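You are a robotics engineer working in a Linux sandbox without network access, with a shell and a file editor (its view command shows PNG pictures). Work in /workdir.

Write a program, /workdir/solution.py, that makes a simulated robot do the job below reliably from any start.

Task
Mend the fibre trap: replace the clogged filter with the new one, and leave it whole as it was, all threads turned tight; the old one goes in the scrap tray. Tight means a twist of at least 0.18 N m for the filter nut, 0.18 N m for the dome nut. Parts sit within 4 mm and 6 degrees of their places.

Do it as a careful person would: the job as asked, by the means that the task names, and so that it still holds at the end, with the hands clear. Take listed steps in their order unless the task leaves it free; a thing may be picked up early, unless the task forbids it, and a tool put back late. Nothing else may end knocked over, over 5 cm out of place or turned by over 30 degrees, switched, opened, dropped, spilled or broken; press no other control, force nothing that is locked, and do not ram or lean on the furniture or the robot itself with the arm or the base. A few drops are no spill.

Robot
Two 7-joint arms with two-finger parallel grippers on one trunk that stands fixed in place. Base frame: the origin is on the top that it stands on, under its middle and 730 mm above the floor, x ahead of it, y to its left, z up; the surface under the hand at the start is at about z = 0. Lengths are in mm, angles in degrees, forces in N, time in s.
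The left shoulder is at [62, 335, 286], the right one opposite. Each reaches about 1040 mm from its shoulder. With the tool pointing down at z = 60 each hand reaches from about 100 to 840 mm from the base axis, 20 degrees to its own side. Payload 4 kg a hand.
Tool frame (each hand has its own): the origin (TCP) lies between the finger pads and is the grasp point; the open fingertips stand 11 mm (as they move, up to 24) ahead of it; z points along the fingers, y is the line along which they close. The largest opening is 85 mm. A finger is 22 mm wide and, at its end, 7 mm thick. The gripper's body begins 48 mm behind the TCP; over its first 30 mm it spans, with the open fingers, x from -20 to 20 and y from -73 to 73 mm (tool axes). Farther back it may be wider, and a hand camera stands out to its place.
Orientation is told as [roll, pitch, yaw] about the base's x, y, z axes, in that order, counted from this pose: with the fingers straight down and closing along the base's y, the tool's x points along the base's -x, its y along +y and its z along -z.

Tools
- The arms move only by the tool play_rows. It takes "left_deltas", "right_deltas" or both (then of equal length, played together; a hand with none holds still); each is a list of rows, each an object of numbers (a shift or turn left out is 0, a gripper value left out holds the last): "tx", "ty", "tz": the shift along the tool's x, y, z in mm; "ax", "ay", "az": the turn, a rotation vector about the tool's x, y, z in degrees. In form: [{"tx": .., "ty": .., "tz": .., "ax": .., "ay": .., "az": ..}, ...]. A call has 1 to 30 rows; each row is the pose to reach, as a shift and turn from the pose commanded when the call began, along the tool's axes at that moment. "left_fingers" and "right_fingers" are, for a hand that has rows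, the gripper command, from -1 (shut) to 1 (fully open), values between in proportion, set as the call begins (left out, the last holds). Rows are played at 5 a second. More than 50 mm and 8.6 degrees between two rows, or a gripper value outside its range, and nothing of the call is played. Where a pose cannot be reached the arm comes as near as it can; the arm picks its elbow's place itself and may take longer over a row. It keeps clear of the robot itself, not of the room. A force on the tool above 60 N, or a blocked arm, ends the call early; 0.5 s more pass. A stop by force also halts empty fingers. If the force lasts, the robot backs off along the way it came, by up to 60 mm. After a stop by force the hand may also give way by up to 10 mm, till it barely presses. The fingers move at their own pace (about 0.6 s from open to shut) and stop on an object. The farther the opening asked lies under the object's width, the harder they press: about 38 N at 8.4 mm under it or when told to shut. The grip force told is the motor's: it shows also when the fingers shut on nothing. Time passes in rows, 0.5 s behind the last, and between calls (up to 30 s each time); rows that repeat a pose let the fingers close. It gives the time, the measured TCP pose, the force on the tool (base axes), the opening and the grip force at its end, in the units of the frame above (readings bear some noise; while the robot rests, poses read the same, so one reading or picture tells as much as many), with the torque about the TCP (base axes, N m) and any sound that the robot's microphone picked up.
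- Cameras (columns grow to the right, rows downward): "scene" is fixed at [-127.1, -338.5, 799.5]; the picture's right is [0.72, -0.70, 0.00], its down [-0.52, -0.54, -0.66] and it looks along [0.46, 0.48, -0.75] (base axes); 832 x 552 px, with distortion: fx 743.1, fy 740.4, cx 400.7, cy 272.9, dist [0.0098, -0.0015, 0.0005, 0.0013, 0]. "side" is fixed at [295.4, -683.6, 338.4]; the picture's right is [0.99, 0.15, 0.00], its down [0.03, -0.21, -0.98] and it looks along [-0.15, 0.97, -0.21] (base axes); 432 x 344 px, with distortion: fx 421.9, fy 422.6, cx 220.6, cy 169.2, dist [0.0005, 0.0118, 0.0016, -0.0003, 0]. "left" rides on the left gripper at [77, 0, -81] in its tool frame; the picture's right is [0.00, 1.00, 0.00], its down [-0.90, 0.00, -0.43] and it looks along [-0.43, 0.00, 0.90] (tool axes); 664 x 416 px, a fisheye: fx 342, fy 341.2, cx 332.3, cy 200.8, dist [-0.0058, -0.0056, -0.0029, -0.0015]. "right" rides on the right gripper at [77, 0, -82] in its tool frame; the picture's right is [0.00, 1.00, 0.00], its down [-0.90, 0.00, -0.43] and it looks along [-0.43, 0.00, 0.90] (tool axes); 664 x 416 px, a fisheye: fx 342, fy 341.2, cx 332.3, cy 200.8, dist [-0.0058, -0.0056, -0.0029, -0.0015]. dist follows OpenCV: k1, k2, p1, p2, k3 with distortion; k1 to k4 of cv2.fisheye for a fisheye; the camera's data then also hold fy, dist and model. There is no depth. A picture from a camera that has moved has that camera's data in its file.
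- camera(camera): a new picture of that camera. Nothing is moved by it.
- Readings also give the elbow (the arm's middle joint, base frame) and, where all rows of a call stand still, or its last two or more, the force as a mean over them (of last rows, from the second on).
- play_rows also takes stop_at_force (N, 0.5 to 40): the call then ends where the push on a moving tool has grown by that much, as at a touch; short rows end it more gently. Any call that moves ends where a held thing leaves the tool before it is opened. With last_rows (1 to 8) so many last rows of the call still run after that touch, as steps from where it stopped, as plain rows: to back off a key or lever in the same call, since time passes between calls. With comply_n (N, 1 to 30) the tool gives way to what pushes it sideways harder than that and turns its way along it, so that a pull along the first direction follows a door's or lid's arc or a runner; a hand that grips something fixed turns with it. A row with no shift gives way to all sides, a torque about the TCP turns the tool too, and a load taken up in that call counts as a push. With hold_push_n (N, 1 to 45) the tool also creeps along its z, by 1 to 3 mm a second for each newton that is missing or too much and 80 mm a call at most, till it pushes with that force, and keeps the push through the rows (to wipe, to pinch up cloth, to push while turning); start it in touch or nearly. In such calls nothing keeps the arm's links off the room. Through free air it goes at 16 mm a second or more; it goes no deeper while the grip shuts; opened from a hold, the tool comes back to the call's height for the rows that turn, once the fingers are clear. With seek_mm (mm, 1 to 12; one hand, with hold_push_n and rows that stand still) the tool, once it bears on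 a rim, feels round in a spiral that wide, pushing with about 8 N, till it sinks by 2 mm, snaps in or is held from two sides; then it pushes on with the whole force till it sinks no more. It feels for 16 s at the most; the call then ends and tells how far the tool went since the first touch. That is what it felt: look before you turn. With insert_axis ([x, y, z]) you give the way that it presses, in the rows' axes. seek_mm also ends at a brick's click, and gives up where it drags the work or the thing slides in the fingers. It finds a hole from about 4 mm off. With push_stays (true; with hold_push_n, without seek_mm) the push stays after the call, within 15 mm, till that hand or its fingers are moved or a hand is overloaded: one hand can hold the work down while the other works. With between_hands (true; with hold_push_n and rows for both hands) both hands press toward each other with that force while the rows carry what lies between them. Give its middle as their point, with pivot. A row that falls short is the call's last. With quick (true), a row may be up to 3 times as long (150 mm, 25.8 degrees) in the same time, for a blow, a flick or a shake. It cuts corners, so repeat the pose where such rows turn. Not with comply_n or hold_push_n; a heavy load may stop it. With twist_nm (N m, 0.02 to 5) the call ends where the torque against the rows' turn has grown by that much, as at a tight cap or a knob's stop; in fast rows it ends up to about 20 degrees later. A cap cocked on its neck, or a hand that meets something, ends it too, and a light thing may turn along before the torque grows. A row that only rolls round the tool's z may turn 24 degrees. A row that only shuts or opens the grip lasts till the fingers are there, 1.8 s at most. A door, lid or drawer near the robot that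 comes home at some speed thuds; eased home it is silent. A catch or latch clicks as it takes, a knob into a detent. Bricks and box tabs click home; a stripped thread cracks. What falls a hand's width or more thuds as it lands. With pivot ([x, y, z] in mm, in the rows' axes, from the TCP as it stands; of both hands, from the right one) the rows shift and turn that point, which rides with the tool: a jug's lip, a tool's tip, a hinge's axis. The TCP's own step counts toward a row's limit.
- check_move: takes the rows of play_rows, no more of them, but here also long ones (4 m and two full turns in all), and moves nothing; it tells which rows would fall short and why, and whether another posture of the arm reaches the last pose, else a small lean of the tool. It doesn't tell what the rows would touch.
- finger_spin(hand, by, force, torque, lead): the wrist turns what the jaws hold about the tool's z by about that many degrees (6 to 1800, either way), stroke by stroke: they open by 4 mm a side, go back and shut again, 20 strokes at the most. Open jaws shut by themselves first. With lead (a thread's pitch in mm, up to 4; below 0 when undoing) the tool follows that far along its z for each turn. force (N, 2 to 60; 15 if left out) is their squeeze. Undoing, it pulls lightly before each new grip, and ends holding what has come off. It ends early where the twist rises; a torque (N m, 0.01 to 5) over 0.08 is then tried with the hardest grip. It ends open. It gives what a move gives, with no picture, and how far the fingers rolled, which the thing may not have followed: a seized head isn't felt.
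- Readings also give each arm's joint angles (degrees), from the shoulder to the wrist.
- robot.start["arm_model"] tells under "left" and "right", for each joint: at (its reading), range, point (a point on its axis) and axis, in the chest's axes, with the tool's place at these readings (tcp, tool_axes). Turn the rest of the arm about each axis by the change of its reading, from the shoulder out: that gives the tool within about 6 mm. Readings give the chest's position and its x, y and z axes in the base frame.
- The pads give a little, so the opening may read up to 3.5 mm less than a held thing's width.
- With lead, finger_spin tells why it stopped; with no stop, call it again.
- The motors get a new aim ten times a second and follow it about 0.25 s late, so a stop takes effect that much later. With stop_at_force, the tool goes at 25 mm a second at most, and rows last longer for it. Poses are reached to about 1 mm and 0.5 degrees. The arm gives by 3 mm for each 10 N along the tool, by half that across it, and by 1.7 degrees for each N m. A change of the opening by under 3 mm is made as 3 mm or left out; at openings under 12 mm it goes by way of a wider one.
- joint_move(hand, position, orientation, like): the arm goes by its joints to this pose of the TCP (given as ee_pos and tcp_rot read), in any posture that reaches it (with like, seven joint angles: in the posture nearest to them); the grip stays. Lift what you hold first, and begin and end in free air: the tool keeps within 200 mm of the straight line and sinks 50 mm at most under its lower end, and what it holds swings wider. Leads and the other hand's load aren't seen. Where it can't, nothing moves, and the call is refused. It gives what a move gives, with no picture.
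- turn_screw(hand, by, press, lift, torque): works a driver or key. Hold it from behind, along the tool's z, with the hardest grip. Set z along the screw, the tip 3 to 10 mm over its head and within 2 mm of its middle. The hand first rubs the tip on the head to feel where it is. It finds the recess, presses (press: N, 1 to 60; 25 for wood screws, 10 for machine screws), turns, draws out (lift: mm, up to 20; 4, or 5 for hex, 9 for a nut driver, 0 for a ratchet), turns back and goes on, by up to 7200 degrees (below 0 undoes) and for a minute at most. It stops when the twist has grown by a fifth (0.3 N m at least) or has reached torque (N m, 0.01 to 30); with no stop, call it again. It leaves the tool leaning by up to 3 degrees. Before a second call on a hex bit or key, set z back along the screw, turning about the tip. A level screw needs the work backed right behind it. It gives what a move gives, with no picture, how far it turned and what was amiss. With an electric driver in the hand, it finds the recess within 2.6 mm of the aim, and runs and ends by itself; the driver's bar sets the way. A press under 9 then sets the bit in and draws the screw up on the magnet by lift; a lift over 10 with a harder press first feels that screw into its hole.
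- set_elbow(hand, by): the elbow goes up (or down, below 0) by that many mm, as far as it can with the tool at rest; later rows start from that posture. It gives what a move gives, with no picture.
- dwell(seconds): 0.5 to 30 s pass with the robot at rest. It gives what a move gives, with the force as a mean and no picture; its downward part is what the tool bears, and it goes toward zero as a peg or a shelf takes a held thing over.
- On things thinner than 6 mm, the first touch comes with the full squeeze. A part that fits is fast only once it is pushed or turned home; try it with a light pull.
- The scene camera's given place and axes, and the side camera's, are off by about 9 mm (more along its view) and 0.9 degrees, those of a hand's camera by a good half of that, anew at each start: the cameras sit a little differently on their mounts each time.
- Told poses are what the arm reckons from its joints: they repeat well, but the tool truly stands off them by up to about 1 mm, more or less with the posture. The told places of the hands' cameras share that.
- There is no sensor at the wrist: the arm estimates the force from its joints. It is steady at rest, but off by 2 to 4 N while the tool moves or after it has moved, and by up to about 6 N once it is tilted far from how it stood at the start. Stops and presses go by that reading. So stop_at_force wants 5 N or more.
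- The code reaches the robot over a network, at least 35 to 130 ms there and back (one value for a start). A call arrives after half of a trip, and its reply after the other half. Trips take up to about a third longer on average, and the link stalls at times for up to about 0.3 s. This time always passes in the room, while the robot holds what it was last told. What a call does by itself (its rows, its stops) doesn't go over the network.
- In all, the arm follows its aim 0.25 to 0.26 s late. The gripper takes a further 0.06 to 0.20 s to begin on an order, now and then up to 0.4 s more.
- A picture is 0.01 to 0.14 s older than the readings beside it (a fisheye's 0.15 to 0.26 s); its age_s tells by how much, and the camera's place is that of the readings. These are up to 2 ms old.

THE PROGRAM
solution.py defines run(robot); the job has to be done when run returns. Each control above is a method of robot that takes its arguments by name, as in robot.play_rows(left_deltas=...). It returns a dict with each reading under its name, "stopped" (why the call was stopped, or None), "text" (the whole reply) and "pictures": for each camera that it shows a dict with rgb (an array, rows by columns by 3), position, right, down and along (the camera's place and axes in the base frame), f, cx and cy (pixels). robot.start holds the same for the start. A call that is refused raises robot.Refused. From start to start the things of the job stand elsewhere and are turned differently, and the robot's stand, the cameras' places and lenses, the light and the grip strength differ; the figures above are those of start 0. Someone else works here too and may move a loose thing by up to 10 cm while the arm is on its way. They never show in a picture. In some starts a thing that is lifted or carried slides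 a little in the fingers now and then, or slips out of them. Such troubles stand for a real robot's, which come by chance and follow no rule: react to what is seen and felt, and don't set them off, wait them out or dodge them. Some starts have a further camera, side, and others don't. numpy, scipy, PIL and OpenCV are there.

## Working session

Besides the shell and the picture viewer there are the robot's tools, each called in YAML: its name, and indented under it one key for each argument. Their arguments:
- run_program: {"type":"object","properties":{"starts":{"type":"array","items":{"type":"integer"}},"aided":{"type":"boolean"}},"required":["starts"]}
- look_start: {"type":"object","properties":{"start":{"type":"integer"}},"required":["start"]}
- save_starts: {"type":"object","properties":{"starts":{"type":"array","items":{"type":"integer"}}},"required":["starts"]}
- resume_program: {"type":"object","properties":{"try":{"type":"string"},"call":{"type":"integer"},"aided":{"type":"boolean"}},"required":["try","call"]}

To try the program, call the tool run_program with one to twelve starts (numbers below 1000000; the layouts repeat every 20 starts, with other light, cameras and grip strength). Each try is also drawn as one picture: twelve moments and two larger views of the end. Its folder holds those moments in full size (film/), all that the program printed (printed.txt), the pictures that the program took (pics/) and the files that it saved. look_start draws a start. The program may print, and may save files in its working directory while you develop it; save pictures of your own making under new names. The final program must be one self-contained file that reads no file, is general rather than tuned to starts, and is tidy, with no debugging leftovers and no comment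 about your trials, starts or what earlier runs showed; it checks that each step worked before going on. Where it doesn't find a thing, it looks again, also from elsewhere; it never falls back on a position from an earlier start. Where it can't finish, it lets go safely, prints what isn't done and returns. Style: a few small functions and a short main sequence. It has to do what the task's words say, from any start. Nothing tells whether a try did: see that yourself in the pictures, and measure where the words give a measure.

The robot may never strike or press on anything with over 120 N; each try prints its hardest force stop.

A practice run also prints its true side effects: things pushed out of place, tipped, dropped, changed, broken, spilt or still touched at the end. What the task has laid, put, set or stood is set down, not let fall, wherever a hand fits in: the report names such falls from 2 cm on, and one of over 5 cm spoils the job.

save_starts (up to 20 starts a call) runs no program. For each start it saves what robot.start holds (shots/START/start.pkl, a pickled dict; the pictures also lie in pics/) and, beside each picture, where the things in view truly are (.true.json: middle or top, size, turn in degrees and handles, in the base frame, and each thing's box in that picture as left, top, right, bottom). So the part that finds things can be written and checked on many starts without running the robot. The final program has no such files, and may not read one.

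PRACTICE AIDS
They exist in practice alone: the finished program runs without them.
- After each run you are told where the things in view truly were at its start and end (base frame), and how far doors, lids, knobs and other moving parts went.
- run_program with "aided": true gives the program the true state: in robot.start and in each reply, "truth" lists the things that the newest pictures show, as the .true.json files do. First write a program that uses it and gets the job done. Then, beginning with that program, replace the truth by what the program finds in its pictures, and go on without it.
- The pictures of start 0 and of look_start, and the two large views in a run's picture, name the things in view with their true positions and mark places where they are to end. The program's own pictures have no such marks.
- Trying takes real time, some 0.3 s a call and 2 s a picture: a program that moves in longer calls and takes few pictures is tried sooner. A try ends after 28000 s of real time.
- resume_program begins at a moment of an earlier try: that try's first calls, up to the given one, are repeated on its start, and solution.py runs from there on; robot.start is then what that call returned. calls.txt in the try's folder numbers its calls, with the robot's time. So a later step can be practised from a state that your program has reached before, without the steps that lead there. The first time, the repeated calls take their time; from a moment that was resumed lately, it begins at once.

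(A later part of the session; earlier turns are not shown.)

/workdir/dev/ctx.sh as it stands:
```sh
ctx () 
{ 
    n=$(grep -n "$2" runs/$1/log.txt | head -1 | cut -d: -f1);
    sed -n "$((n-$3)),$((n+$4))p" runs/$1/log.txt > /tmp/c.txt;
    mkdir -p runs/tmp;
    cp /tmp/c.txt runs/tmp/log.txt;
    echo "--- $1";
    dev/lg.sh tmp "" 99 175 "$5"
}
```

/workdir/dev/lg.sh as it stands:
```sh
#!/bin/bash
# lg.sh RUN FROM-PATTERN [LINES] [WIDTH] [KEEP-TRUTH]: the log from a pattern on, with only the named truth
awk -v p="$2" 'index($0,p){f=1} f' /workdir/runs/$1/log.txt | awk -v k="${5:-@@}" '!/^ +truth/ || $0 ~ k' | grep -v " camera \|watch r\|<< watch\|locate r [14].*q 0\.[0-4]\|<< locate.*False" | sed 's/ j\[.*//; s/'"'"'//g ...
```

```bash
cd /workdir && source dev/ctx.sh; ctx 038_start62 "slipped out" 26 12 "dome nut"; ctx 038_start64 "something is in the way" 12 14 "sleeve|lid"; grep -n "truth foam" runs/038_start64/log.txt | awk -F'tilt' '$2+0>10' | head -3;  ctx 038_start68 "something is in the way" 10 8 "sleeve|lid"
```

```text
--- 038_start62
#164 t396.9 R 2x[0,0,-4,0]  -> [237.1,117.8,91.5] [0,0,-59.8] F[-4.9,0.7,-4] gap 25.7/36.6
#165 t400.4 R 11x[0,0,4,60] {gap: 39} -> [238.7,116.9,91.2] [-0.3,-0.1,-120.2] F[-0.8,-0.8,2.3] gap 39.7/0.0
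#166 t403.6 R 11x[0,0,0,-60] {gap: 0} -> [237.8,117.6,91.7] [-0.1,0,-59.9] F[-4.2,-2.4,1.7] gap 24.0/37.2
#167 t406.8 R 11x[0,0,0,60] {gap: 39} -> [238.2,117.9,91.4] [-0.2,-0.2,-120.3] F[-1.8,-1,2.4] gap 39.2/0.1
#168 t410.1 R 11x[0,0,0,-60] {gap: 0} -> [237.8,117.5,91.9] [-0.1,0.3,-59.6] F[-4.8,-0.8,3] gap 25.7/36.2
#169 t411.1 R 2x[0,0,-4,0]  -> [237.9,117.4,94.8] [-0.2,0.3,-59.7] F[-5,-0.2,2.4] gap 25.7/37.1
truth dome nut [238,118,72] yaw 24.0 tilt 1 [65,80]
#170 t412.5 R 4x[0,0,0,30]  -> [238.2,117.9,95.1] [-0.1,-0.1,-90.3] F[-5.1,-1.5,1.8] gap 25.7/36.8
truth dome nut [238,118,73] yaw -6.0 tilt 0 [66,80]
#171 t413.5 R 2x[0,0,0,0] {gap: 0} -> [238.2,117.9,95] [-0.1,-0.1,-90.2] F[-5.5,-2.1,2.1] gap 25.7/36.5
>> lift right left dome nut @171
#172 t414.9 R 4x[0,0,-12.9,0] {saf: 15} -> [238.1,117.1,108.8] [-0.1,0,-90.2] F[-2.5,-0.5,1.7] gap 25.7/36.7
truth dome nut [238,117,86] yaw -6.0 tilt 0 [79,93]
see DOME_NUT check_load r 8 [238.47 116.72  80.5 ] yaw -0.0 q 0.55 d [ 0.47 -0.38  0.  ] err [ 0.47 -0.28  1.5 ] tyaw -6.0 tilt 0
load left dome nut hang [-0.33  0.52 27.9 ] skew -179.72 share 0.66 gap 25.7 err [ 0.47 -0.28  1.5 ] tyaw -6.0 tilt 0
>> set_down . right @174
#176 t418.1 R 4x[0,0,-108.1,0]  -> [238.1,117.5,216.8] [-0.1,-0.1,-90.2] F[-0.4,-2.8,2] gap 25.7/36.8
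truth dome nut [238,118,194] yaw -6.0 tilt 0 [187,201]
#177 t419.4 R 3x[-87.8,-0.7,1.8,0]  -> [237.4,29.7,214.7] [-0.1,0.1,-90.2] F[-1.4,-0.6,2.7] gap 25.7/36.8
truth dome nut [237,30,192] yaw -6.0 tilt 0 [185,199]
#178 t421.6 R 8x[0,0,0,60]  -> [237.3,29.6,214.8] [-0.1,0,-150.1] F[-1.2,-2.6,2.8] gap 25.7/36.8
#179 t423.3 R 6x[-67.7,-177.6,-0.3,0]  -> [89.9,149.3,215.2] [0.3,0.1,-149.9] F[-1.6,-0.8,2.7] gap 0.0/27.6
| heard: thud
| stopped in row 6 (right hand): the held thing left the tool; 
truth dome nut [115,128,15] yaw -118.0 tilt 0 [8,22]
!! go_to_best it slipped out of the fingers @179
!! set_down it slipped out of the fingers @179
!! remove it slipped out of the fingers @179
>> recover . @179
#180 t424.7 R 2x[0,0,0,0] {gap: 39} -> [89.9,149.4,215.2] [0.1,0.1,-149.9] F[-1.9,-0.5,1.7] gap 38.9/0.1
truth dome nut [115,128,7] yaw -118.0 tilt 0 [0,14]
#181 t425.6 R 1x[0,0,0,-0]  -> [89.9,149.4,215.2] [0.1,0.1,-149.9] F[-2,-0.4,1.8] gap 38.9/0.0
see DOME_NUT recover r 3 [234.78 117.72  62.  ] yaw 0.0 q 0.09 d [-2.79  0.53 -0.  ] err [119.78 -10.28  62.  ] tyaw -118.0 tilt 0
see DOME_NUT locate r 115 [116.26 126.79   0.  ] yaw -0.0 q 0.82 d [ 26.36 -22.61   0.  ] err [ 1.26 -1.21  0.  ] tyaw -118.0 tilt 0
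<< locate . left dome nut [.] 115 0.55 = True cpu 0.1
>> remove . left dome nut @183
--- 038_start64
truth foam sleeve [70,171,53] yaw 150.0 tilt 1 [18,88]
truth filter lid [70,170,94] yaw 150.0 tilt 0 [88,101]
#505 t1111.8 R 14x[0,0.5,68,0] {saf: 10} -> [69.2,170.2,97.9] [-0.1,0,149.9] F[1.6,-0.5,1.1] gap 24.0/34.8
| stopped in row 7 (right hand): force; 
truth foam sleeve [70,171,34] yaw 150.0 tilt 0 [0,69]
truth filter lid [69,170,75] yaw 150.0 tilt 0 [69,82]
#506 t1113.2 R 20x[-0,0.1,30,-0] {saf: 7} -> [69.2,170,97.8] [-0.1,0,149.9] F[1.4,-0.9,1] gap 24.0/34.6
| stopped in row 4 (right hand): force; 
truth foam sleeve [70,170,34] yaw 150.0 tilt 0 [0,69]
see LID check_load r 8 [ 69.79 170.12  69.  ] yaw 0.0 q 0.58 d [0.2  0.06 0.  ] err [ 0.79  0.12 -0.  ] tyaw 150.0 tilt 0
load lid hang [ 0.4  -0.38 28.9 ] skew 90.00 share 0.61 gap 24.0 err [ 0.79  0.12 -0.  ] tyaw 150.0 tilt 0
!! set_down something is in the way @508
!! recover something is in the way @508
>> recover . @508
#509 t1118.0 R 15x[0,-0.1,-56,-0] {saf: 15} -> [69.9,169.9,154] [0.3,-0.3,149.9] F[0,-0.9,-2.4] gap 24.0/34.9
truth foam sleeve [70,170,91] yaw 150.0 tilt 0 [56,125]
truth filter lid [70,170,132] yaw 150.0 tilt 0 [125,138]
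>> set_down . right @509
truth foam sleeve [70,170,90] yaw 150.0 tilt 0 [56,125]
truth filter lid [70,170,131] yaw 150.0 tilt 0 [125,138]
#511 t1120.0 R 6x[0,0,-191,0]  -> [69.9,169.4,344.9] [0.3,-0.2,149.9] F[0.5,0.9,0] gap 24.0/34.5
truth foam sleeve [70,170,282] yaw 150.0 tilt 1 [247,317]
truth filter lid [70,169,323] yaw 150.0 tilt 0 [316,329]
#512 t1122.3 R 8x[240.1,79.7,-0.1,0]  -> [238.3,-19.7,345.1] [0.3,-0.2,149.9] F[-1,0.3,-2.1] gap 24.0/35.0
truth foam sleeve [238,-20,282] yaw 150.0 tilt 0 [247,316]
truth filter lid [238,-20,323] yaw 150.0 tilt 0 [316,329]
1060:      truth foam sleeve [130.0, -81.0, 29.0] yaw 123.0 tilt 90 [-7.0, 64.0]
1093:      truth foam sleeve [130.0, -81.0, 26.0] yaw 124.0 tilt 90 [-9.0, 61.0]
1097:      truth foam sleeve [129.0, -81.0, 22.0] yaw 124.0 tilt 90 [-13.0, 57.0]
--- 038_start68
#568 t1183.6 R 20x[-0.1,-0,29.6,0] {saf: 7} -> [360.5,-300.1,92.4] [0.1,0.1,-89.8] F[1.1,1.1,6.8] gap 23.6/38.5
| stopped in row 7 (right hand): force; 
truth foam sleeve [356,-326,32] yaw -109.0 tilt 0 [-2,67]
truth filter lid [361,-301,71] yaw -96.0 tilt 0 [64,77]
truth foam sleeve [357,-326,32] yaw -109.0 tilt 0 [-2,67]
truth filter lid [360,-301,71] yaw -96.0 tilt 0 [64,77]
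see LID check_load r 8 [ 360.94 -301.76   63.3 ] yaw -0.0 q 0.59 d [ 0.62 -1.4   0.  ] err [-0.06 -0.76 -1.7 ] tyaw -96.0 tilt 0
load lid hang [-1.61  0.49 28.8 ] skew 89.70 share 0.61 gap 23.6 err [-0.06 -0.76 -1.7 ] tyaw -96.0 tilt 0
!! set_down something is in the way @570
!! recover something is in the way @570
>> recover . @570
#571 t1188.5 R 16x[0.1,0.1,-61.7,-0] {saf: 15} -> [360.7,-300.5,153.4] [0.1,0.2,-89.8] F[1.3,0.2,-0.7] gap 23.6/39.1
truth foam sleeve [356,-326,35] yaw -108.0 tilt 0 [0,69]
truth filter lid [360,-302,132] yaw -96.0 tilt 0 [125,139]
>> set_down . right @571
#573 t1190.5 R 6x[0,0,-191.6,0]  -> [360.6,-300.9,345.9] [0.1,0.2,-89.8] F[1.4,0.9,-0.3] gap 23.6/38.5
truth filter lid [361,-302,324] yaw -96.0 tilt 0 [318,331]
```

```bash
cd /workdir && ls && ls dev && wc -l src/*.py && cat dev/build.sh && cat src/b_hand.py
```

```text
__pycache__
dev
pics
runs
shots
solution.py
src
start0
arm0.py
build.sh
cam.py
ctx.sh
ed.py
lg.sh
lib.py
m.png
m1.png
m2.png
mont.py
rb.sh
scenes0.png
scenes12.png
scenes18.png
scenes6.png
see0.py
slips.py
spy.py
src_v1
summ.py
t1.py
t2.py
t3.py
t4.py
t5.py
tw.py
wrap.py
x0.py
x1.py
x2.py
x3.py
x4.py
x5.py
x6.py
x7.py
x8.py
x9.py
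xb.sh
y1.py
y2.py
y3.py
y4.py
y5.py
y6.py
y7.py
y8.py
y9.py
z0.py
z1.py
z2.py
z3.py
z4.py
z5.py
zoom.py
  297 src/a_see.py
  150 src/b_hand.py
  572 src/c_job.py
 1019 total
#!/bin/bash
cd /workdir
cat src/[a-z]_*.py > solution.py
if [ "$1" = dev ]; then cat dev/wrap.py >> solution.py; fi
if [ "$1" = survey ]; then sed 's/^STOP_AFTER_SURVEY = False/STOP_AFTER_SURVEY = True/' dev/wrap.py >> solution.py; fi
python3 -m py_compile solution.py && wc -l solution.py


# ------------------------------------------------------------------ one arm

FINGERS = 24.0              # from the TCP to the fingertips
NEAREST, STRETCH = 266.0, 715.0     # from the shoulder: to the TCP in plan, and to the wrist
WRIST = 310.0               # from the wrist to the TCP


def tool_axes(roll, pitch, yaw):
    return Rotation.from_euler("xyz", [roll, pitch, yaw], degrees=True).as_matrix() @ np.diag([-1.0, 1.0, -1.0])


class Hand:
    """An arm that works with its fingers pointing down, or leaning about the line along which they close."""

    def __init__(self, robot, side):
        self.robot, self.side = robot, side
        self.shoulder = np.array([62.0, 335.0 if side == "left" else -335.0, 286.0])
        self.mount = np.zeros(6)    # its camera's error
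        self.marks = None           # where it sees the studs and the rod
        self.lean = 0.0             # the pitch that it keeps in its moves
        self.load = None            # the part in its fingers
        self.hang, self.skew = np.zeros(3), 0.0     # that part's place and yaw, from the tool's
        self.read(robot.start)
        self.aim, self.aim_axes = self.pos, self.axes

    def read(self, reply):
        self.pos = np.array(reply[self.side + "_ee_pos"], float)
        self.axes = tool_axes(*reply[self.side + "_tcp_rot"])
        self.yaw = reply[self.side + "_tcp_rot"][2]
        self.gap = reply[self.side + "_finger_gap"]
        self.twist = reply[self.side + "_ft_torque"][2]
        self.swivel = reply[self.side + "_joint angles"][2]

    @property
    def aim_yaw(self):
        return float(bearing(-self.aim_axes[:, 0]))

    @property
    def held(self):
        """The place of the part in its fingers, or else the point a finger's length above their tips."""
        if self.load:
            return self.pos + self.axes @ self.hang
        return self.pos + FINGERS * (self.axes[:, 2] + UP) - 11 * abs(self.axes[2, 0]) * UP

    def holds(self, kind):
        """Whether the opening fits such a part. One that is gripped softly may squash."""
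        return kind.width - (8 if kind.squeeze else 5) < self.gap < kind.width + 5

    def middle(self, point):
        """The yaw at which the wrist is in the middle of its range."""
        return bearing(point - self.shoulder) + 180

    def wound(self, point, yaw):
        return self.middle(point) + wrap(yaw - self.middle(point))

    def farthest(self, z):
        return math.sqrt(STRETCH ** 2 - (z + WRIST - self.shoulder[2]) ** 2)

    def within_reach(self, point):
        out = apart(point, self.shoulder)
        return point + (np.clip(out, NEAREST, self.farthest(point[2])) - out) * along(bearing(point - self.shoulder))

    def rows(self, poses):
        rows = []
        for point, axes in poses:
            turn = Rotation.from_matrix(self.aim_axes.T @ axes).as_rotvec(degrees=True)
            rows.append(dict(zip(("tx", "ty", "tz", "ax", "ay", "az"),
                                 map(float, [*(point - self.aim) @ self.aim_axes, *turn]))))
        return {self.side + "_deltas": rows}

    def reaches(self, via, point, yaw, lean):
        """Whether the arm could turn at one point, and then go over another and down to it."""
        yaws = np.linspace(self.wound(self.aim, self.aim_yaw), self.wound(point, yaw), 5)
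        poses = [(via, self.aim_axes)] + [(via, tool_axes(0, lean, turn)) for turn in yaws]
        poses += [(at_height(point, z), poses[-1][1]) for z in (via[2], point[2])]
        return "every row is in reach" in self.robot.check_move(**self.rows(poses))["text"]

    def play(self, poses, gap, **options):
        """Pass through poses; False if a touch ended that."""
        if gap is not None:
            options[self.side + "_fingers"] = gap / 42.5 - 1
        reply = self.robot.play_rows(**self.rows(poses), **options)
        self.read(reply)
        stopped, short = reply["stopped"] or "", "out of reach" in reply["text"]
        far = norm(poses[-1][0] - self.aim) > 25
        self.aim, self.aim_axes = (self.pos, self.axes) if stopped or short else poses[-1]
        if far or "hold_push_n" in options:
            self.aim = self.pos
        require("left the tool" not in stopped, "it slipped out of the fingers")
        require(not short, "the arm does not reach")
        require(not stopped or "stop_at_force" in options or "hold_push_n" in options, stopped)
        return not stopped

    def move(self, point, yaw=None, gap=None, step=35.0, **options):
        """Set the fingers, then go straight to a point; False if a touch ended that."""
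        start = np.array([0, math.degrees(math.asin(self.aim_axes[2, 0])), self.wound(self.aim, self.aim_yaw)])
        turn = np.array([0, self.lean, start[2] if yaw is None else self.wound(point, yaw)]) - start
        count = math.ceil(max(norm(point - self.aim) / step, norm(turn) / 8, 1))
        shares = [0] * (0 if gap is None else 3) + [(k + 1) / count for k in range(count)]
        poses = [(self.within_reach(self.aim + s * (point - self.aim)), tool_axes(*start + s * turn)) for s in shares]
        return all(self.play(poses[k:k + 20], gap, **options) for k in range(0, len(poses), 20))

    def feel(self, point, step=5.0, force=10.0):
        """Go slowly toward a point; False if a touch ended that."""
        return self.move(point, step=step, stop_at_force=force)

    def grip(self, gap):
        self.play([(self.aim, self.aim_axes)] * 2, gap)

    def rock(self, angle):
        """Tip the held part both ways about the middle of its underside."""
        place = self.aim + self.aim_axes @ self.hang
        turns = [tool_axes(0, self.lean + share * angle, self.aim_yaw) for share in (1, 1, 1, 0, -1, -1, -1, 0)]
        self.play([(place - axes @ self.hang, axes) for axes in turns], None)

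    def seek(self):
        """Feel round for the hole under the held part, and push it in."""
        down = [float(v) for v in -UP @ self.aim_axes]
        self.play([(self.aim, self.aim_axes)] * 2, None, hold_push_n=8, seek_mm=5, insert_axis=down)

    def settle(self, place, yaw):
        """Bring the held part, or else the fingers, exactly over a place."""
        for _ in range(8):
            miss = at_height(place - self.held, 0)
            if norm(miss) < 0.4 and abs(wrap(yaw - self.yaw)) < 0.3:
                break
            self.move(self.aim + 0.6 * miss, self.aim_yaw + 0.6 * wrap(yaw - self.yaw))

    def jump(self, point, orientation, like):
        reply = self.robot.joint_move(hand=self.side, position=[float(v) for v in point],
                                      orientation=[float(v) for v in orientation], like=[float(v) for v in like])
        self.read(reply)
        self.lean = 0.0
        self.aim, self.aim_axes = (self.pos, self.axes) if reply["stopped"] else (point, tool_axes(*orientation))
        require(not reply["stopped"], reply["stopped"])

    def swing(self, point, yaw):
        """Go by the joints to a point in free air, with the elbow up."""
        sign, middle = np.sign(self.shoulder[1]), self.middle(point)
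        self.jump(point, [0, 0, wrap(yaw)], [sign * (180 - middle), 15, 0, 105, 0, 60, sign * wrap(middle - yaw)])

    def rest(self):
        """Raise the arm out of the other one's way."""
        self.jump(self.shoulder + [420, 0, 514], [0, 65, 180], [0, -5, 0, 50, 0, 70, 0])

    def look(self):
        self.read(self.robot.dwell(seconds=0.5))
        return View(self.robot.camera(camera=self.side)["pictures"][self.side], self.mount)
```

```bash
cd /workdir && sed -n 1,520p src/c_job.py
```

```text
# ------------------------------------------------------------------ the bench

TABLE = 520                 # the map of the table reaches this far from the trap
TWIST = 0.32                # N m that the wrist must feel at a nut; its reading is only good to about 0.1
HIGH = 340.0                # a height of the TCP that clears everything on the table
# Upright cylinders as x, y, radius and the height of their top; for the hand, of their foot over the fingertips.
TRAP_SHAPE = [(0, 0, 68, 161), (STUD, 0, 20, 70), (70, 28, 55, 8), (70, -28, 55, 8)]
HAND_SHAPE = [(0, 50, 27, 44), (80, 28, 28, 84), (0, 0, 65, 124)]


@dataclass(eq=False)
class Part:
    name: str
    kind: Kind
    mark: int = 2           # it belongs on the left stud, the right one or the rod
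    loose: bool = False     # it is out of the trap
    place: np.ndarray = None
    yaw: float = 0.0

    @property
    def shape(self):
        return [(0, 0, self.kind.radius, self.kind.height)] + [(STUD, 0, 18, 6)] * (self.kind is DOME)

    @property
    def yaws(self):
        """The turns at which it may look different."""
        return self.yaw + np.arange(-90, 90, {DOME: 2, TRAY: 10}[self.kind]) if self.kind in (DOME, TRAY) else [0.0]


def cylinders(shape, place, yaw):
    """A shape that is alike at both ends, set down at a place: centre, radius and top of each cylinder."""
    return [(place + spin(yaw) @ [x, y, 0] * end, radius, place[2] + top)
            for x, y, radius, top in shape for end in ((1, -1) if x else (1,))]


class Bench:
    """What is known of the table and the things on it, and the hand that is at work there."""

    def __init__(self, robot):
        self.hands = [Hand(robot, "left"), Hand(robot, "right")]
        self.hand = None
        self.centre, self.ears = np.array([260.0, 0.0, 0.0]), 90.0
        self.open_table = np.zeros(2 * [2 * TABLE + 1])     # the room round each point, the job's things aside
        self.dome_room = []         # kept free while the dome is on the trap
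        self.old_filter = Part("clogged filter", OLD_FILTER)
        self.new_filter = Part("new filter", NEW_FILTER, loose=True)
        self.tray = Part("scrap tray", TRAY, loose=True)
        self.dome = Part("dome", DOME)
        self.covers = [Part("left dome nut", DOME_NUT, 0), Part("right dome nut", DOME_NUT, 1), self.dome,
                       Part("filter nut", FILTER_NUT), Part("lid", LID), Part("sleeve", SLEEVE)]

    def others(self, part):
        return [p for p in (self.tray, self.new_filter, self.old_filter, *self.covers)
                if p is not part and p.loose and p.place is not None]

    def room(self, points):
        """How far points lie from anything on the table that is no part of the job."""
        x, y, _ = np.clip(points - self.centre + TABLE, 0, 2 * TABLE).astype(int).T
        return self.open_table[y, x]

    def block(self, place):
        self.open_table = np.minimum(self.open_table, apart(self.centre + grid(TABLE), place) - 20)

    def spots(self, tray=None):
        """Where a part might be stood: on the near side of the table, or in the tray."""
        if tray:
            offsets = 3 * grid(8).reshape(-1, 3)
            return at_height(tray.place, 4) + offsets[norm(offsets, axis=1) < 25]
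        return np.array(list(product(np.arange(70, self.centre[0] + 75, 10),
                                     self.centre[1] + np.arange(-330, 331, 10), [0])))

    def seat(self, hand, part):
        return at_height(hand.marks[part.mark], part.kind.seat)

    def facing(self, hand, part):
        """A hand's yaw for a part in the trap: its camera over a stud and clear of the dome."""
        if part.kind is DOME_NUT:
            return self.ears + 180 * (part.mark == 0)
        middle = hand.middle(self.centre)
        return middle + wrap(self.ears + 90 * (part.kind is DOME) - middle, 180)


def use(bench, hand):
    """Let this hand work, with the other one at rest."""
    if hand is not bench.hand:
        withdraw(bench)
        bench.hand = hand
        hand.swing(at_height(bench.centre, HIGH), hand.middle(bench.centre))
    return hand


def cross(bench, goal):
    """Go over a place at a height that clears what stands on the way; gives the height for hovering."""
    hand = bench.hand
    height = max(215.0, hand.load.kind.hold + 140 if hand.load else 0)
    z = height if bench.room(np.linspace(hand.aim, goal, 30)).min() > 15 else height + 130
    for point in (at_height(hand.aim, z), at_height(goal, z)):
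        if norm(point - hand.aim) > 3:
            hand.move(point)
    return height


def rise(bench):
    """Bring the working hand high over the trap, upright."""
    cross(bench, bench.centre)
    bench.hand.lean = 0.0
    bench.hand.move(at_height(bench.centre, HIGH))


def withdraw(bench):
    if bench.hand:
        rise(bench)
        bench.hand.rest()
        bench.hand = None


def travel(bench, hand, place, yaw, lean=0.0):
    """Go and hover over a place. Far ways lead by the trap, where there is room to turn the hand."""
    use(bench, hand)
    if apart(place, hand.aim) > 130 or abs(wrap(yaw - hand.aim_yaw)) > 10 or lean != hand.lean:
        cross(bench, bench.centre)
        if abs(hand.swivel) > 40 and not hand.load:
            rise(bench)
            hand.swing(hand.aim, yaw)
        hand.lean = lean
        hand.move(hand.aim, yaw)
    height = cross(bench, place)
    hand.move(at_height(place, height), yaw)


def crowding(bench, part, places, yaw, lean, obstacles):
    """For each place, a figure that grows as the part and the hand on it come near anything else."""
    kind, axes = part.kind, tool_axes(0, lean, yaw)
    shape = [(axes @ [x, y * side, -z] + (kind.hold - FINGERS) * UP, radius) for side in (-1, 1)
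             for x, y, radius, z in HAND_SHAPE + [(0, kind.width / 2 + 14, 14, 0)]]
    shape += [(centre, radius) for centre, radius, _ in cylinders(part.shape, 0 * UP, yaw + 90)]
    gaps = []
    for foot, radius in shape:
        gaps.append(bench.room(places + foot) - radius)
        gaps += [apart(places + foot, centre) - radius - size for centre, size, top in obstacles if top > foot[2] - 15]
    return np.exp(-np.array(gaps) / 12).sum(0)


def stances(bench, part, hands, places, yaws=range(0, 360, 15), leans=(0,), ignore=None):
    """Ways to hold a part at one of some places, as hand, place, yaw and lean; those with the most room first."""
    obstacles = cylinders(TRAP_SHAPE, bench.centre, bench.ears)
    obstacles += [(axis, 75, math.inf) for axis in (0 * UP, *(hand.shoulder for hand in bench.hands))]
    obstacles += [c for p in bench.others(part) if p is not ignore for c in cylinders(p.shape, p.place, p.yaw)]
    obstacles += bench.dome_room if part.kind is DOME_NUT else []
    aside, options = apart(places, places.mean(0)), []
    for hand, yaw, lean in product(hands, yaws, leans):
        out = apart(places, hand.shoulder)
        margin = np.minimum(out - NEAREST, hand.farthest(215) - out)
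        wrist = np.maximum(abs(wrap(yaw - hand.middle(places))),
                           abs(hand.wound(places, yaw) - hand.middle(bench.centre)))
        cost = (crowding(bench, part, places, yaw, lean, obstacles) + np.exp(-margin / 25) + 0.05 * (wrist / 90) ** 2
                + 0.3 * (aside / (aside.max() + 1)) ** 2 + 0.1 * (hand is not bench.hand) + abs(lean) / 10)
        cost[(margin < 0) | (wrist > 140)] = math.inf
        if cost.min() < math.inf:
            options.append((cost.min(), hand, places[cost.argmin()], yaw, lean))
    require(options, f"the {part.name} is out of reach")
    return [option[1:] for option in sorted(options, key=lambda option: option[0])]


def go_to_best(bench, part, options):
    """Hover in the first stance from which the arm can go down to the part's height; gives that stance."""
    for hand, place, yaw, lean in options:
        if use(bench, hand).reaches(at_height(bench.centre, 215), place + part.kind.hold * UP, yaw, lean):
            travel(bench, hand, place, yaw, lean)
            return hand, place, yaw
    raise Trouble(f"the {part.name} is out of reach")


# ------------------------------------------------------------------ finding

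def tour(bench):
    """Pictures of the table from above, from one place after another."""
    if bench.hand:
        rise(bench)
    for y, turn in product((0, -170, 170), (-90, 90)):
        point = at_height(bench.centre + [-30, y, 0], HIGH + 40)
        hand = use(bench, bench.hands[y > 0])
        hand.move(at_height(hand.aim, point[2]))
        hand.move(point, hand.middle(point) + turn)
        yield hand.look()


def locate(bench, part, views, reach, least=0.5):
    """Take a part's place from the best of its sightings near the last known one; False if there is none."""
    near = bench.centre if part.place is None else part.place
    taken = [p for p in bench.others(part) if TRAY not in (p.kind, part.kind)]
    found = [seen for view in views for seen in sightings(view, part.kind, near, reach, part.yaws, 1 + (reach > 20))
             if seen.quality > least
             and all(apart(seen.place, p.place) > p.kind.radius + part.kind.radius - 4 for p in taken)]
    if found:
        best = max(found, key=lambda seen: seen.quality)
        part.place, part.yaw = best.place, best.yaw
    return bool(found)


def search(bench, part):
    require(any(locate(bench, part, [view], 400, 0.6) for view in tour(bench)), f"the {part.name} is not to be seen")


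def watch(bench, hand):
    """Look whether the loose things still stand where they did; True if one has been moved."""
    view, moved = hand.look(), False
    for part in bench.others(hand.load):
        before = part.place
        if apart(before, hand.pos) < 300 and sight(view, part.kind, before, 8, [part.yaw]).quality < 0.35:
            locate(bench, part, [view], 115, 0.65)
            moved |= apart(part.place, before) > 10
    return moved


def look_round(bench, hand, marks):
    """Pictures of the trap from all sides, which also put the hand's camera right."""
    use(bench, hand)
    middle, views = hand.middle(bench.centre), []
    for z, turn, side in zip(4 * [320] + 4 * [220], (-120, -40, 40, 120, 120, 40, -40, -120), 4 * (-65, 65)):
        hand.move(at_height(bench.centre + side * along(middle + 90), z), middle + turn)
        views.append(hand.look())
    hand.mount, marks = calibrate(views, marks)
    hand.marks = np.array([*marks[:2], marks[:2].mean(0)])
    return views


def survey(bench):
    """Find the trap, the tray, the new filter and the free room on the table."""
    if not bench.hand:
        for hand in bench.hands:
            hand.rest()
    marks = next((m for m in (find_marks(view, bench.centre) for view in tour(bench)) if m is not None), None)
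    require(marks is not None, "the trap is not to be seen")
    bench.centre = at_height(marks[2], 0)
    views = [view for hand in bench.hands for view in look_round(bench, hand, marks)]
    left, right, rod = np.mean([hand.marks for hand in bench.hands], axis=0)
    bench.centre, bench.ears = at_height(rod, 0), bearing(left - right)
    for part in (bench.tray, bench.new_filter):
        if not locate(bench, part, views[:4] + views[8:12], 400, 0.6):
            search(bench, part)
    bare = np.any([bare_table(view, bench.centre, TABLE) for view in views], axis=0)
    known = [c for p in bench.others(None) for c in cylinders(p.shape, p.place, p.yaw)]
    for centre, radius, _ in known + cylinders(TRAP_SHAPE, bench.centre, bench.ears):
        bare |= apart(bench.centre + grid(TABLE), centre) < radius + 25
    bench.open_table = distances(distances(~bare) < 12) - 12
    _, place, yaw, _ = stances(bench, bench.dome, bench.hands, bench.spots())[0]
    bench.dome_room = cylinders(bench.dome.shape, place, yaw + 90)


def approach(bench, part, hands):
    """Hover over a loose thing that has just been seen there; gives the hand."""
    for _ in range(4):
        before = part.place
        places = bench.spots(part) if part is bench.tray else before[None]
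        yaws = (part.yaw - 90, part.yaw + 90) if part.kind is DOME else range(0, 360, 15)
        hand, _, _ = go_to_best(bench, part, stances(bench, part, hands, places, yaws, (0, -20, 20)))
        if watch(bench, hand):
            continue
        if not locate(bench, part, [hand.look()], 115):
            search(bench, part)
        elif apart(part.place, before) < 15:
            return hand
    raise Trouble(f"the {part.name} does not stay where it is")


def confirm(hand, part, place, tolerance):
    """See that a part stands at a place, and note where exactly."""
    seen = sight(hand.look(), part.kind, place, 8, part.yaws)
    require(seen.quality > 0.35 and apart(seen.place, place) < tolerance, f"the {part.name} is not where it should be")
    part.place, part.yaw = seen.place, seen.yaw


def check_load(hand):
    """See that the part is still in the fingers, and how it hangs there now; a tall one may have slid far."""
    kind, view = hand.load.kind, hand.look()
    require(hand.holds(kind), "it slipped out of the fingers")
    yaws = hand.yaw + hand.skew + (np.arange(-12, 13, 2) if kind is DOME else np.zeros(1))
    drops = range(-4, 25, 4) if kind.height > 50 else [0]
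    seen = max((sight(view, kind, hand.held - drop * UP, 8, yaws) for drop in drops), key=lambda s: s.quality)
    require(seen.quality > 0.3 or not kind.squeeze, "it slipped out of the fingers")
    if seen.quality > 0.35:
        place, yaw, _ = fit(view, kind, seen.place, seen.yaw, 3.0 if kind.height > 50 else 0.01)
        if abs(place[2] - hand.held[2]) < 4 and kind is not DOME:
            place = sight(view, kind, hand.held, 8).place
        hand.hang, hand.skew = (place - hand.pos) @ hand.axes, yaw - hand.yaw


# ------------------------------------------------------------------ handling

def lower(hand, z, step=5.0, force=10.0):
    """Bring the held part, or else the fingers, slowly to a height; False if it touches something before."""
    return hand.feel(hand.aim + (z - hand.held[2]) * UP, step, force)


def straddle(hand, part):
    """From above, bring the open fingers down round a part. A nut on its thread needs no look."""
    kind = part.kind
    hand.move(hand.aim + at_height(part.place - hand.held, 0), gap=kind.width + 14)
    require(lower(hand, part.place[2] + kind.height + FINGERS + 8), "something is in the hand's way")
    if part.loose or not kind.thread:
        confirm(hand, part, part.place, 7)
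    yaw = hand.aim_yaw + wrap(part.yaw + 90 - hand.aim_yaw, 180) * (kind is DOME)
    hand.settle(part.place, yaw)
    require(lower(hand, part.place[2] + kind.hold, 3), "something is in the fingers' way")
    hand.settle(part.place, yaw)


def grasp(hand, part):
    hand.grip(part.kind.squeeze)
    require(hand.holds(part.kind), f"the fingers have missed the {part.name}")
    hand.hang, hand.skew = (part.place - hand.pos) @ hand.axes, part.yaw - hand.yaw
    hand.load = part


def lift(hand, part):
    """Raise the grasped part. If it slides far in the fingers, put it back and take a new grip."""
    z = part.place[2]
    for tries in range(3):
        goal = z + 25 if part.loose else max(part.kind.entry, z) + 10
        require(lower(hand, goal, 4, 15), f"the {part.name} sticks")
        check_load(hand)
        if hand.held[2] > goal - 6 or tries == 2:
            break
        lower(hand, z - 3, 1.5, 7)
        if hand.held[2] < z + 5:
            let_go(hand, z)
            straddle(hand, part)
            grasp(hand, part)
    part.loose = True


def let_go(hand, z):
    """Leave the held part standing at a height, and raise the fingers just clear of it."""
    part = hand.load
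    part.place, part.yaw, hand.load = at_height(hand.held, z), hand.yaw + hand.skew, None
    hand.grip(part.kind.width + 14)
    hand.move(hand.aim + max(z + part.kind.height + FINGERS + 12 - hand.held[2], 5) * UP, step=10)


def set_down(bench, hand, tray=None):
    """Stand the held part on a free spot of the table, or in the tray."""
    part = hand.load
    for _ in range(3):
        options = stances(bench, part, [hand], bench.spots(tray), leans=[hand.lean], ignore=tray)
        _, place, yaw = go_to_best(bench, part, options)
        if not watch(bench, hand):
            break
    check_load(hand)
    hand.settle(place, yaw)
    lower(hand, place[2] + 20)
    lower(hand, place[2] - 3, 1.5, 7)
    if hand.held[2] > place[2] + 8:
        check_load(hand)
    if hand.held[2] > place[2] + 10:
        bench.block(place)
        raise Trouble("something is in the way")
    let_go(hand, place[2])
    confirm(hand, part, part.place, 8)


def line_up(hand, place):
    """Bring the held part exactly over a place in the trap, the dome with its ears over the studs."""
    check_load(hand)
    hand.settle(place, bearing(hand.marks[0] - hand.marks[1]) - hand.skew if hand.load.kind is DOME else hand.aim_yaw)


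def insert(bench, hand):
    """Lower the held part onto its seat in the trap; a nut goes as far as its thread."""
    part, kind = hand.load, hand.load.kind
    seat = bench.seat(hand, part) + kind.thread * UP
    home = seat[2] + (4 if kind.thread else 7)
    line_up(hand, seat)
    for aside in (0 * UP, 0 * UP, *(0.8 * along(angle) for angle in (0, 180, 90, 270))):
        lower(hand, kind.entry + 6)
        line_up(hand, seat + aside)
        lower(hand, seat[2] - 3, 1.5, 7)
        if hand.held[2] > home and kind is not DOME:
            hand.seek()
            lower(hand, seat[2] - 3, 1.5, 7)
        if hand.held[2] < home:
            let_go(hand, seat[2])
            part.loose = False
            return confirm(hand, part, seat, 3.5)
    raise Trouble(f"the {part.name} does not go on")


def wrench_hand(bench, part):
    """The hand whose wrist has the most play at a part in the trap."""
    return min(bench.hands, key=lambda hand: abs(wrap(bench.facing(hand, part) - hand.middle(bench.centre))))


def stroke_angle(nut):
    """How far a nut can be turned in one go with the hand clear of the dome."""
    return 60.0 if nut.kind is DOME_NUT else 120.0


def unscrew(hand, nut):
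    """Turn the nut between the fingers, stroke by stroke, till a light pull raises it."""
    kind, angle = nut.kind, stroke_angle(nut)
    middle = hand.aim_yaw
    for turns in np.arange(angle, 360 * (kind.thread / PITCH + 3), angle) / 360:
        point = nut.place + (kind.hold + min(turns * PITCH, kind.thread)) * UP
        hand.move(point, middle - angle / 2, gap=kind.width + 14)
        hand.move(point, middle + angle / 2, gap=0)
        require(hand.holds(kind), f"the fingers have missed the {nut.name}")
        if turns > 1 and turns * 360 % 120 < 1:
            z = hand.pos[2]
            hand.move(point + 4 * UP, step=2)
            if hand.pos[2] - z > 2.3:
                hand.move(hand.aim, middle)
                nut.place = at_height(hand.pos, hand.pos[2] - kind.hold)
                return
    raise Trouble(f"the {nut.name} does not come off")


def draw_tight(hand, nut, angle, idle):
    """Turn a nut on in short steps with the hardest grip; True once the torque has risen well over its idle reading."""
    point, yaw, twists = hand.aim, hand.aim_yaw, [0.0]
    hand.grip(0)
    for turn in np.arange(6, angle + 1, 6):
        hand.move(point, yaw - turn)
        twists.append(hand.twist - idle)
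        if sum(twists[-2:]) / 2 > TWIST:
            return True
    return False


def tighten(bench, nut):
    """Run a nut down with a grip that slips before the thread can suffer, then draw it tight."""
    hand, kind, angle = wrench_hand(bench, nut), nut.kind, stroke_angle(nut)
    nut.place, first = bench.seat(hand, nut), bench.facing(hand, nut) + angle / 2
    travel(bench, hand, nut.place, first)
    straddle(hand, nut)
    point, strokes, idle = hand.aim, round(360 * kind.thread / PITCH / angle) + 1, []
    for count in range(strokes + 8):
        hand.move(point, first, gap=kind.width + 14)
        idle.append(hand.twist)
        if count < strokes:
            hand.move(point, first - angle, gap=kind.width - 4)
            require(hand.holds(kind), f"the fingers have missed the {nut.name}")
        elif draw_tight(hand, nut, angle, np.mean(idle)):
            hand.move(point + 25 * UP, gap=kind.width + 14, step=10)
            return confirm(hand, nut, nut.place, 2)
    raise Trouble(f"the {nut.name} does not get tight")


# ------------------------------------------------------------------ the job

def free_lid(hand, lid):
    """Raise the grasped lid on the rod till the sleeve, which may cling to it, is seen to stay behind."""
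    for height, angle in 3 * [(6, 5), (6, 7), (14, 7), (14, 8)]:
        require(lower(hand, LID.seat + height, 3, 15), "the lid sticks")
        hand.rock(angle)
        require(lower(hand, LID.seat + 22, 3, 15), "the lid sticks")
        place = at_height(hand.marks[2], SLEEVE.seat)
        seen = sight(hand.look(), BRIM, place, 3, [hand.yaw])
        if seen.quality > 0.4 and apart(seen.place, place) < 2.5:
            return
    raise Trouble("the sleeve clings to the lid")


def take_out(bench, hand, part):
    """Grip a part in the trap and raise it off its seat."""
    part.place, part.yaw = bench.seat(hand, part), bench.ears
    travel(bench, hand, part.place, bench.facing(hand, part))
    straddle(hand, part)
    if part.kind.thread:
        unscrew(hand, part)
    grasp(hand, part)
    if part.kind is LID:
        free_lid(hand, part)
    lift(hand, part)


def fetch(bench, part, hands):
    """Pick up a loose part; gives the hand."""
    hand = approach(bench, part, hands)
    straddle(hand, part)
    grasp(hand, part)
    lift(hand, part)
    return hand


def remove(bench, part):
    """Take a part off the trap and stand it aside."""
    if not part.loose:
        hands = [wrench_hand(bench, part)] if part.kind is DOME_NUT else bench.hands
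        hand = stances(bench, part, hands, bench.spots())[0][0]
        take_out(bench, hand, part)
        set_down(bench, hand)


def scrap(bench, part):
    """Take the clogged filter out and stand it in the tray."""
    approach(bench, bench.tray, bench.hands)
    hand = stances(bench, part, bench.hands, bench.spots(bench.tray), ignore=bench.tray)[0][0]
    if part.loose:
        fetch(bench, part, [hand])
    else:
        take_out(bench, hand, part)
    set_down(bench, hand, bench.tray)


def refit(bench, part):
    """Put a part on the trap, and tighten it if it is a nut."""
    if part.loose:
        hand = fetch(bench, part, bench.hands)
        yaw = bench.ears - hand.skew if part.kind is DOME else bench.facing(hand, part)
        travel(bench, hand, bench.seat(hand, part), yaw, hand.lean)
        insert(bench, hand)
    if part.kind.thread:
        tighten(bench, part)


def recover(bench):
    """After a mishap, stand aside what the hand still holds, raise the hand, and find what it has lost."""
    hand = bench.hand
```

```bash
cd /workdir && sed -n 520,1100p src/c_job.py
```

```text
    hand = bench.hand
    if not hand:
        return
    part = hand.load
    if part and hand.holds(part.kind):
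        if not lower(hand, max(hand.held[2], 125), 4, 15):
            return let_go(hand, hand.held[2])
        part.loose = True
        return set_down(bench, hand)
    hand.load = None
    hand.grip(min((part.kind.width if part else hand.gap) + 14, 80))
    hand.move(at_height(hand.aim, max(hand.aim[2], 215)), step=15)
    if part:
        view, seat = hand.look(), bench.seat(hand, part) + part.kind.thread * UP
        part.loose = sight(view, part.kind, seat, 3, part.yaws).quality < 0.45
        part.place = at_height(hand.pos, 0)
        if part.loose and not locate(bench, part, [view], 115, 0.55):
            search(bench, part)


def leave(bench):
    """Let down whatever the hand still holds till it rests, and withdraw."""
    hand = bench.hand
    if hand and hand.load:
        lower(hand, -25, 2, 7)
        let_go(hand, hand.held[2])
    withdraw(bench)


def attempt(bench, step, *part):
    """Do a step, with fresh tries after a mishap; False if it can't be done."""
    for tries in range(5):
        try:
            if tries:
                recover(bench)
            step(bench, *part)
            return True
        except (Trouble, bench.hands[0].robot.Refused) as trouble:
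            print(f"{step.__name__}: {trouble}")
    return False


def run(robot):
    bench = Bench(robot)
    steps = [(survey,), *((remove, part) for part in bench.covers), (scrap, bench.old_filter),
             *((refit, part) for part in (bench.new_filter, *reversed(bench.covers)))]
    while steps and attempt(bench, *steps[0]):
        steps.pop(0)
    if steps:
        attempt(bench, recover)
    attempt(bench, leave)
    left = [f"{step[0].__name__} the {step[1].name}" for step in steps if step[1:]]
    print("Not done: " + ", ".join(left) if left else "The trap is mended.")
```

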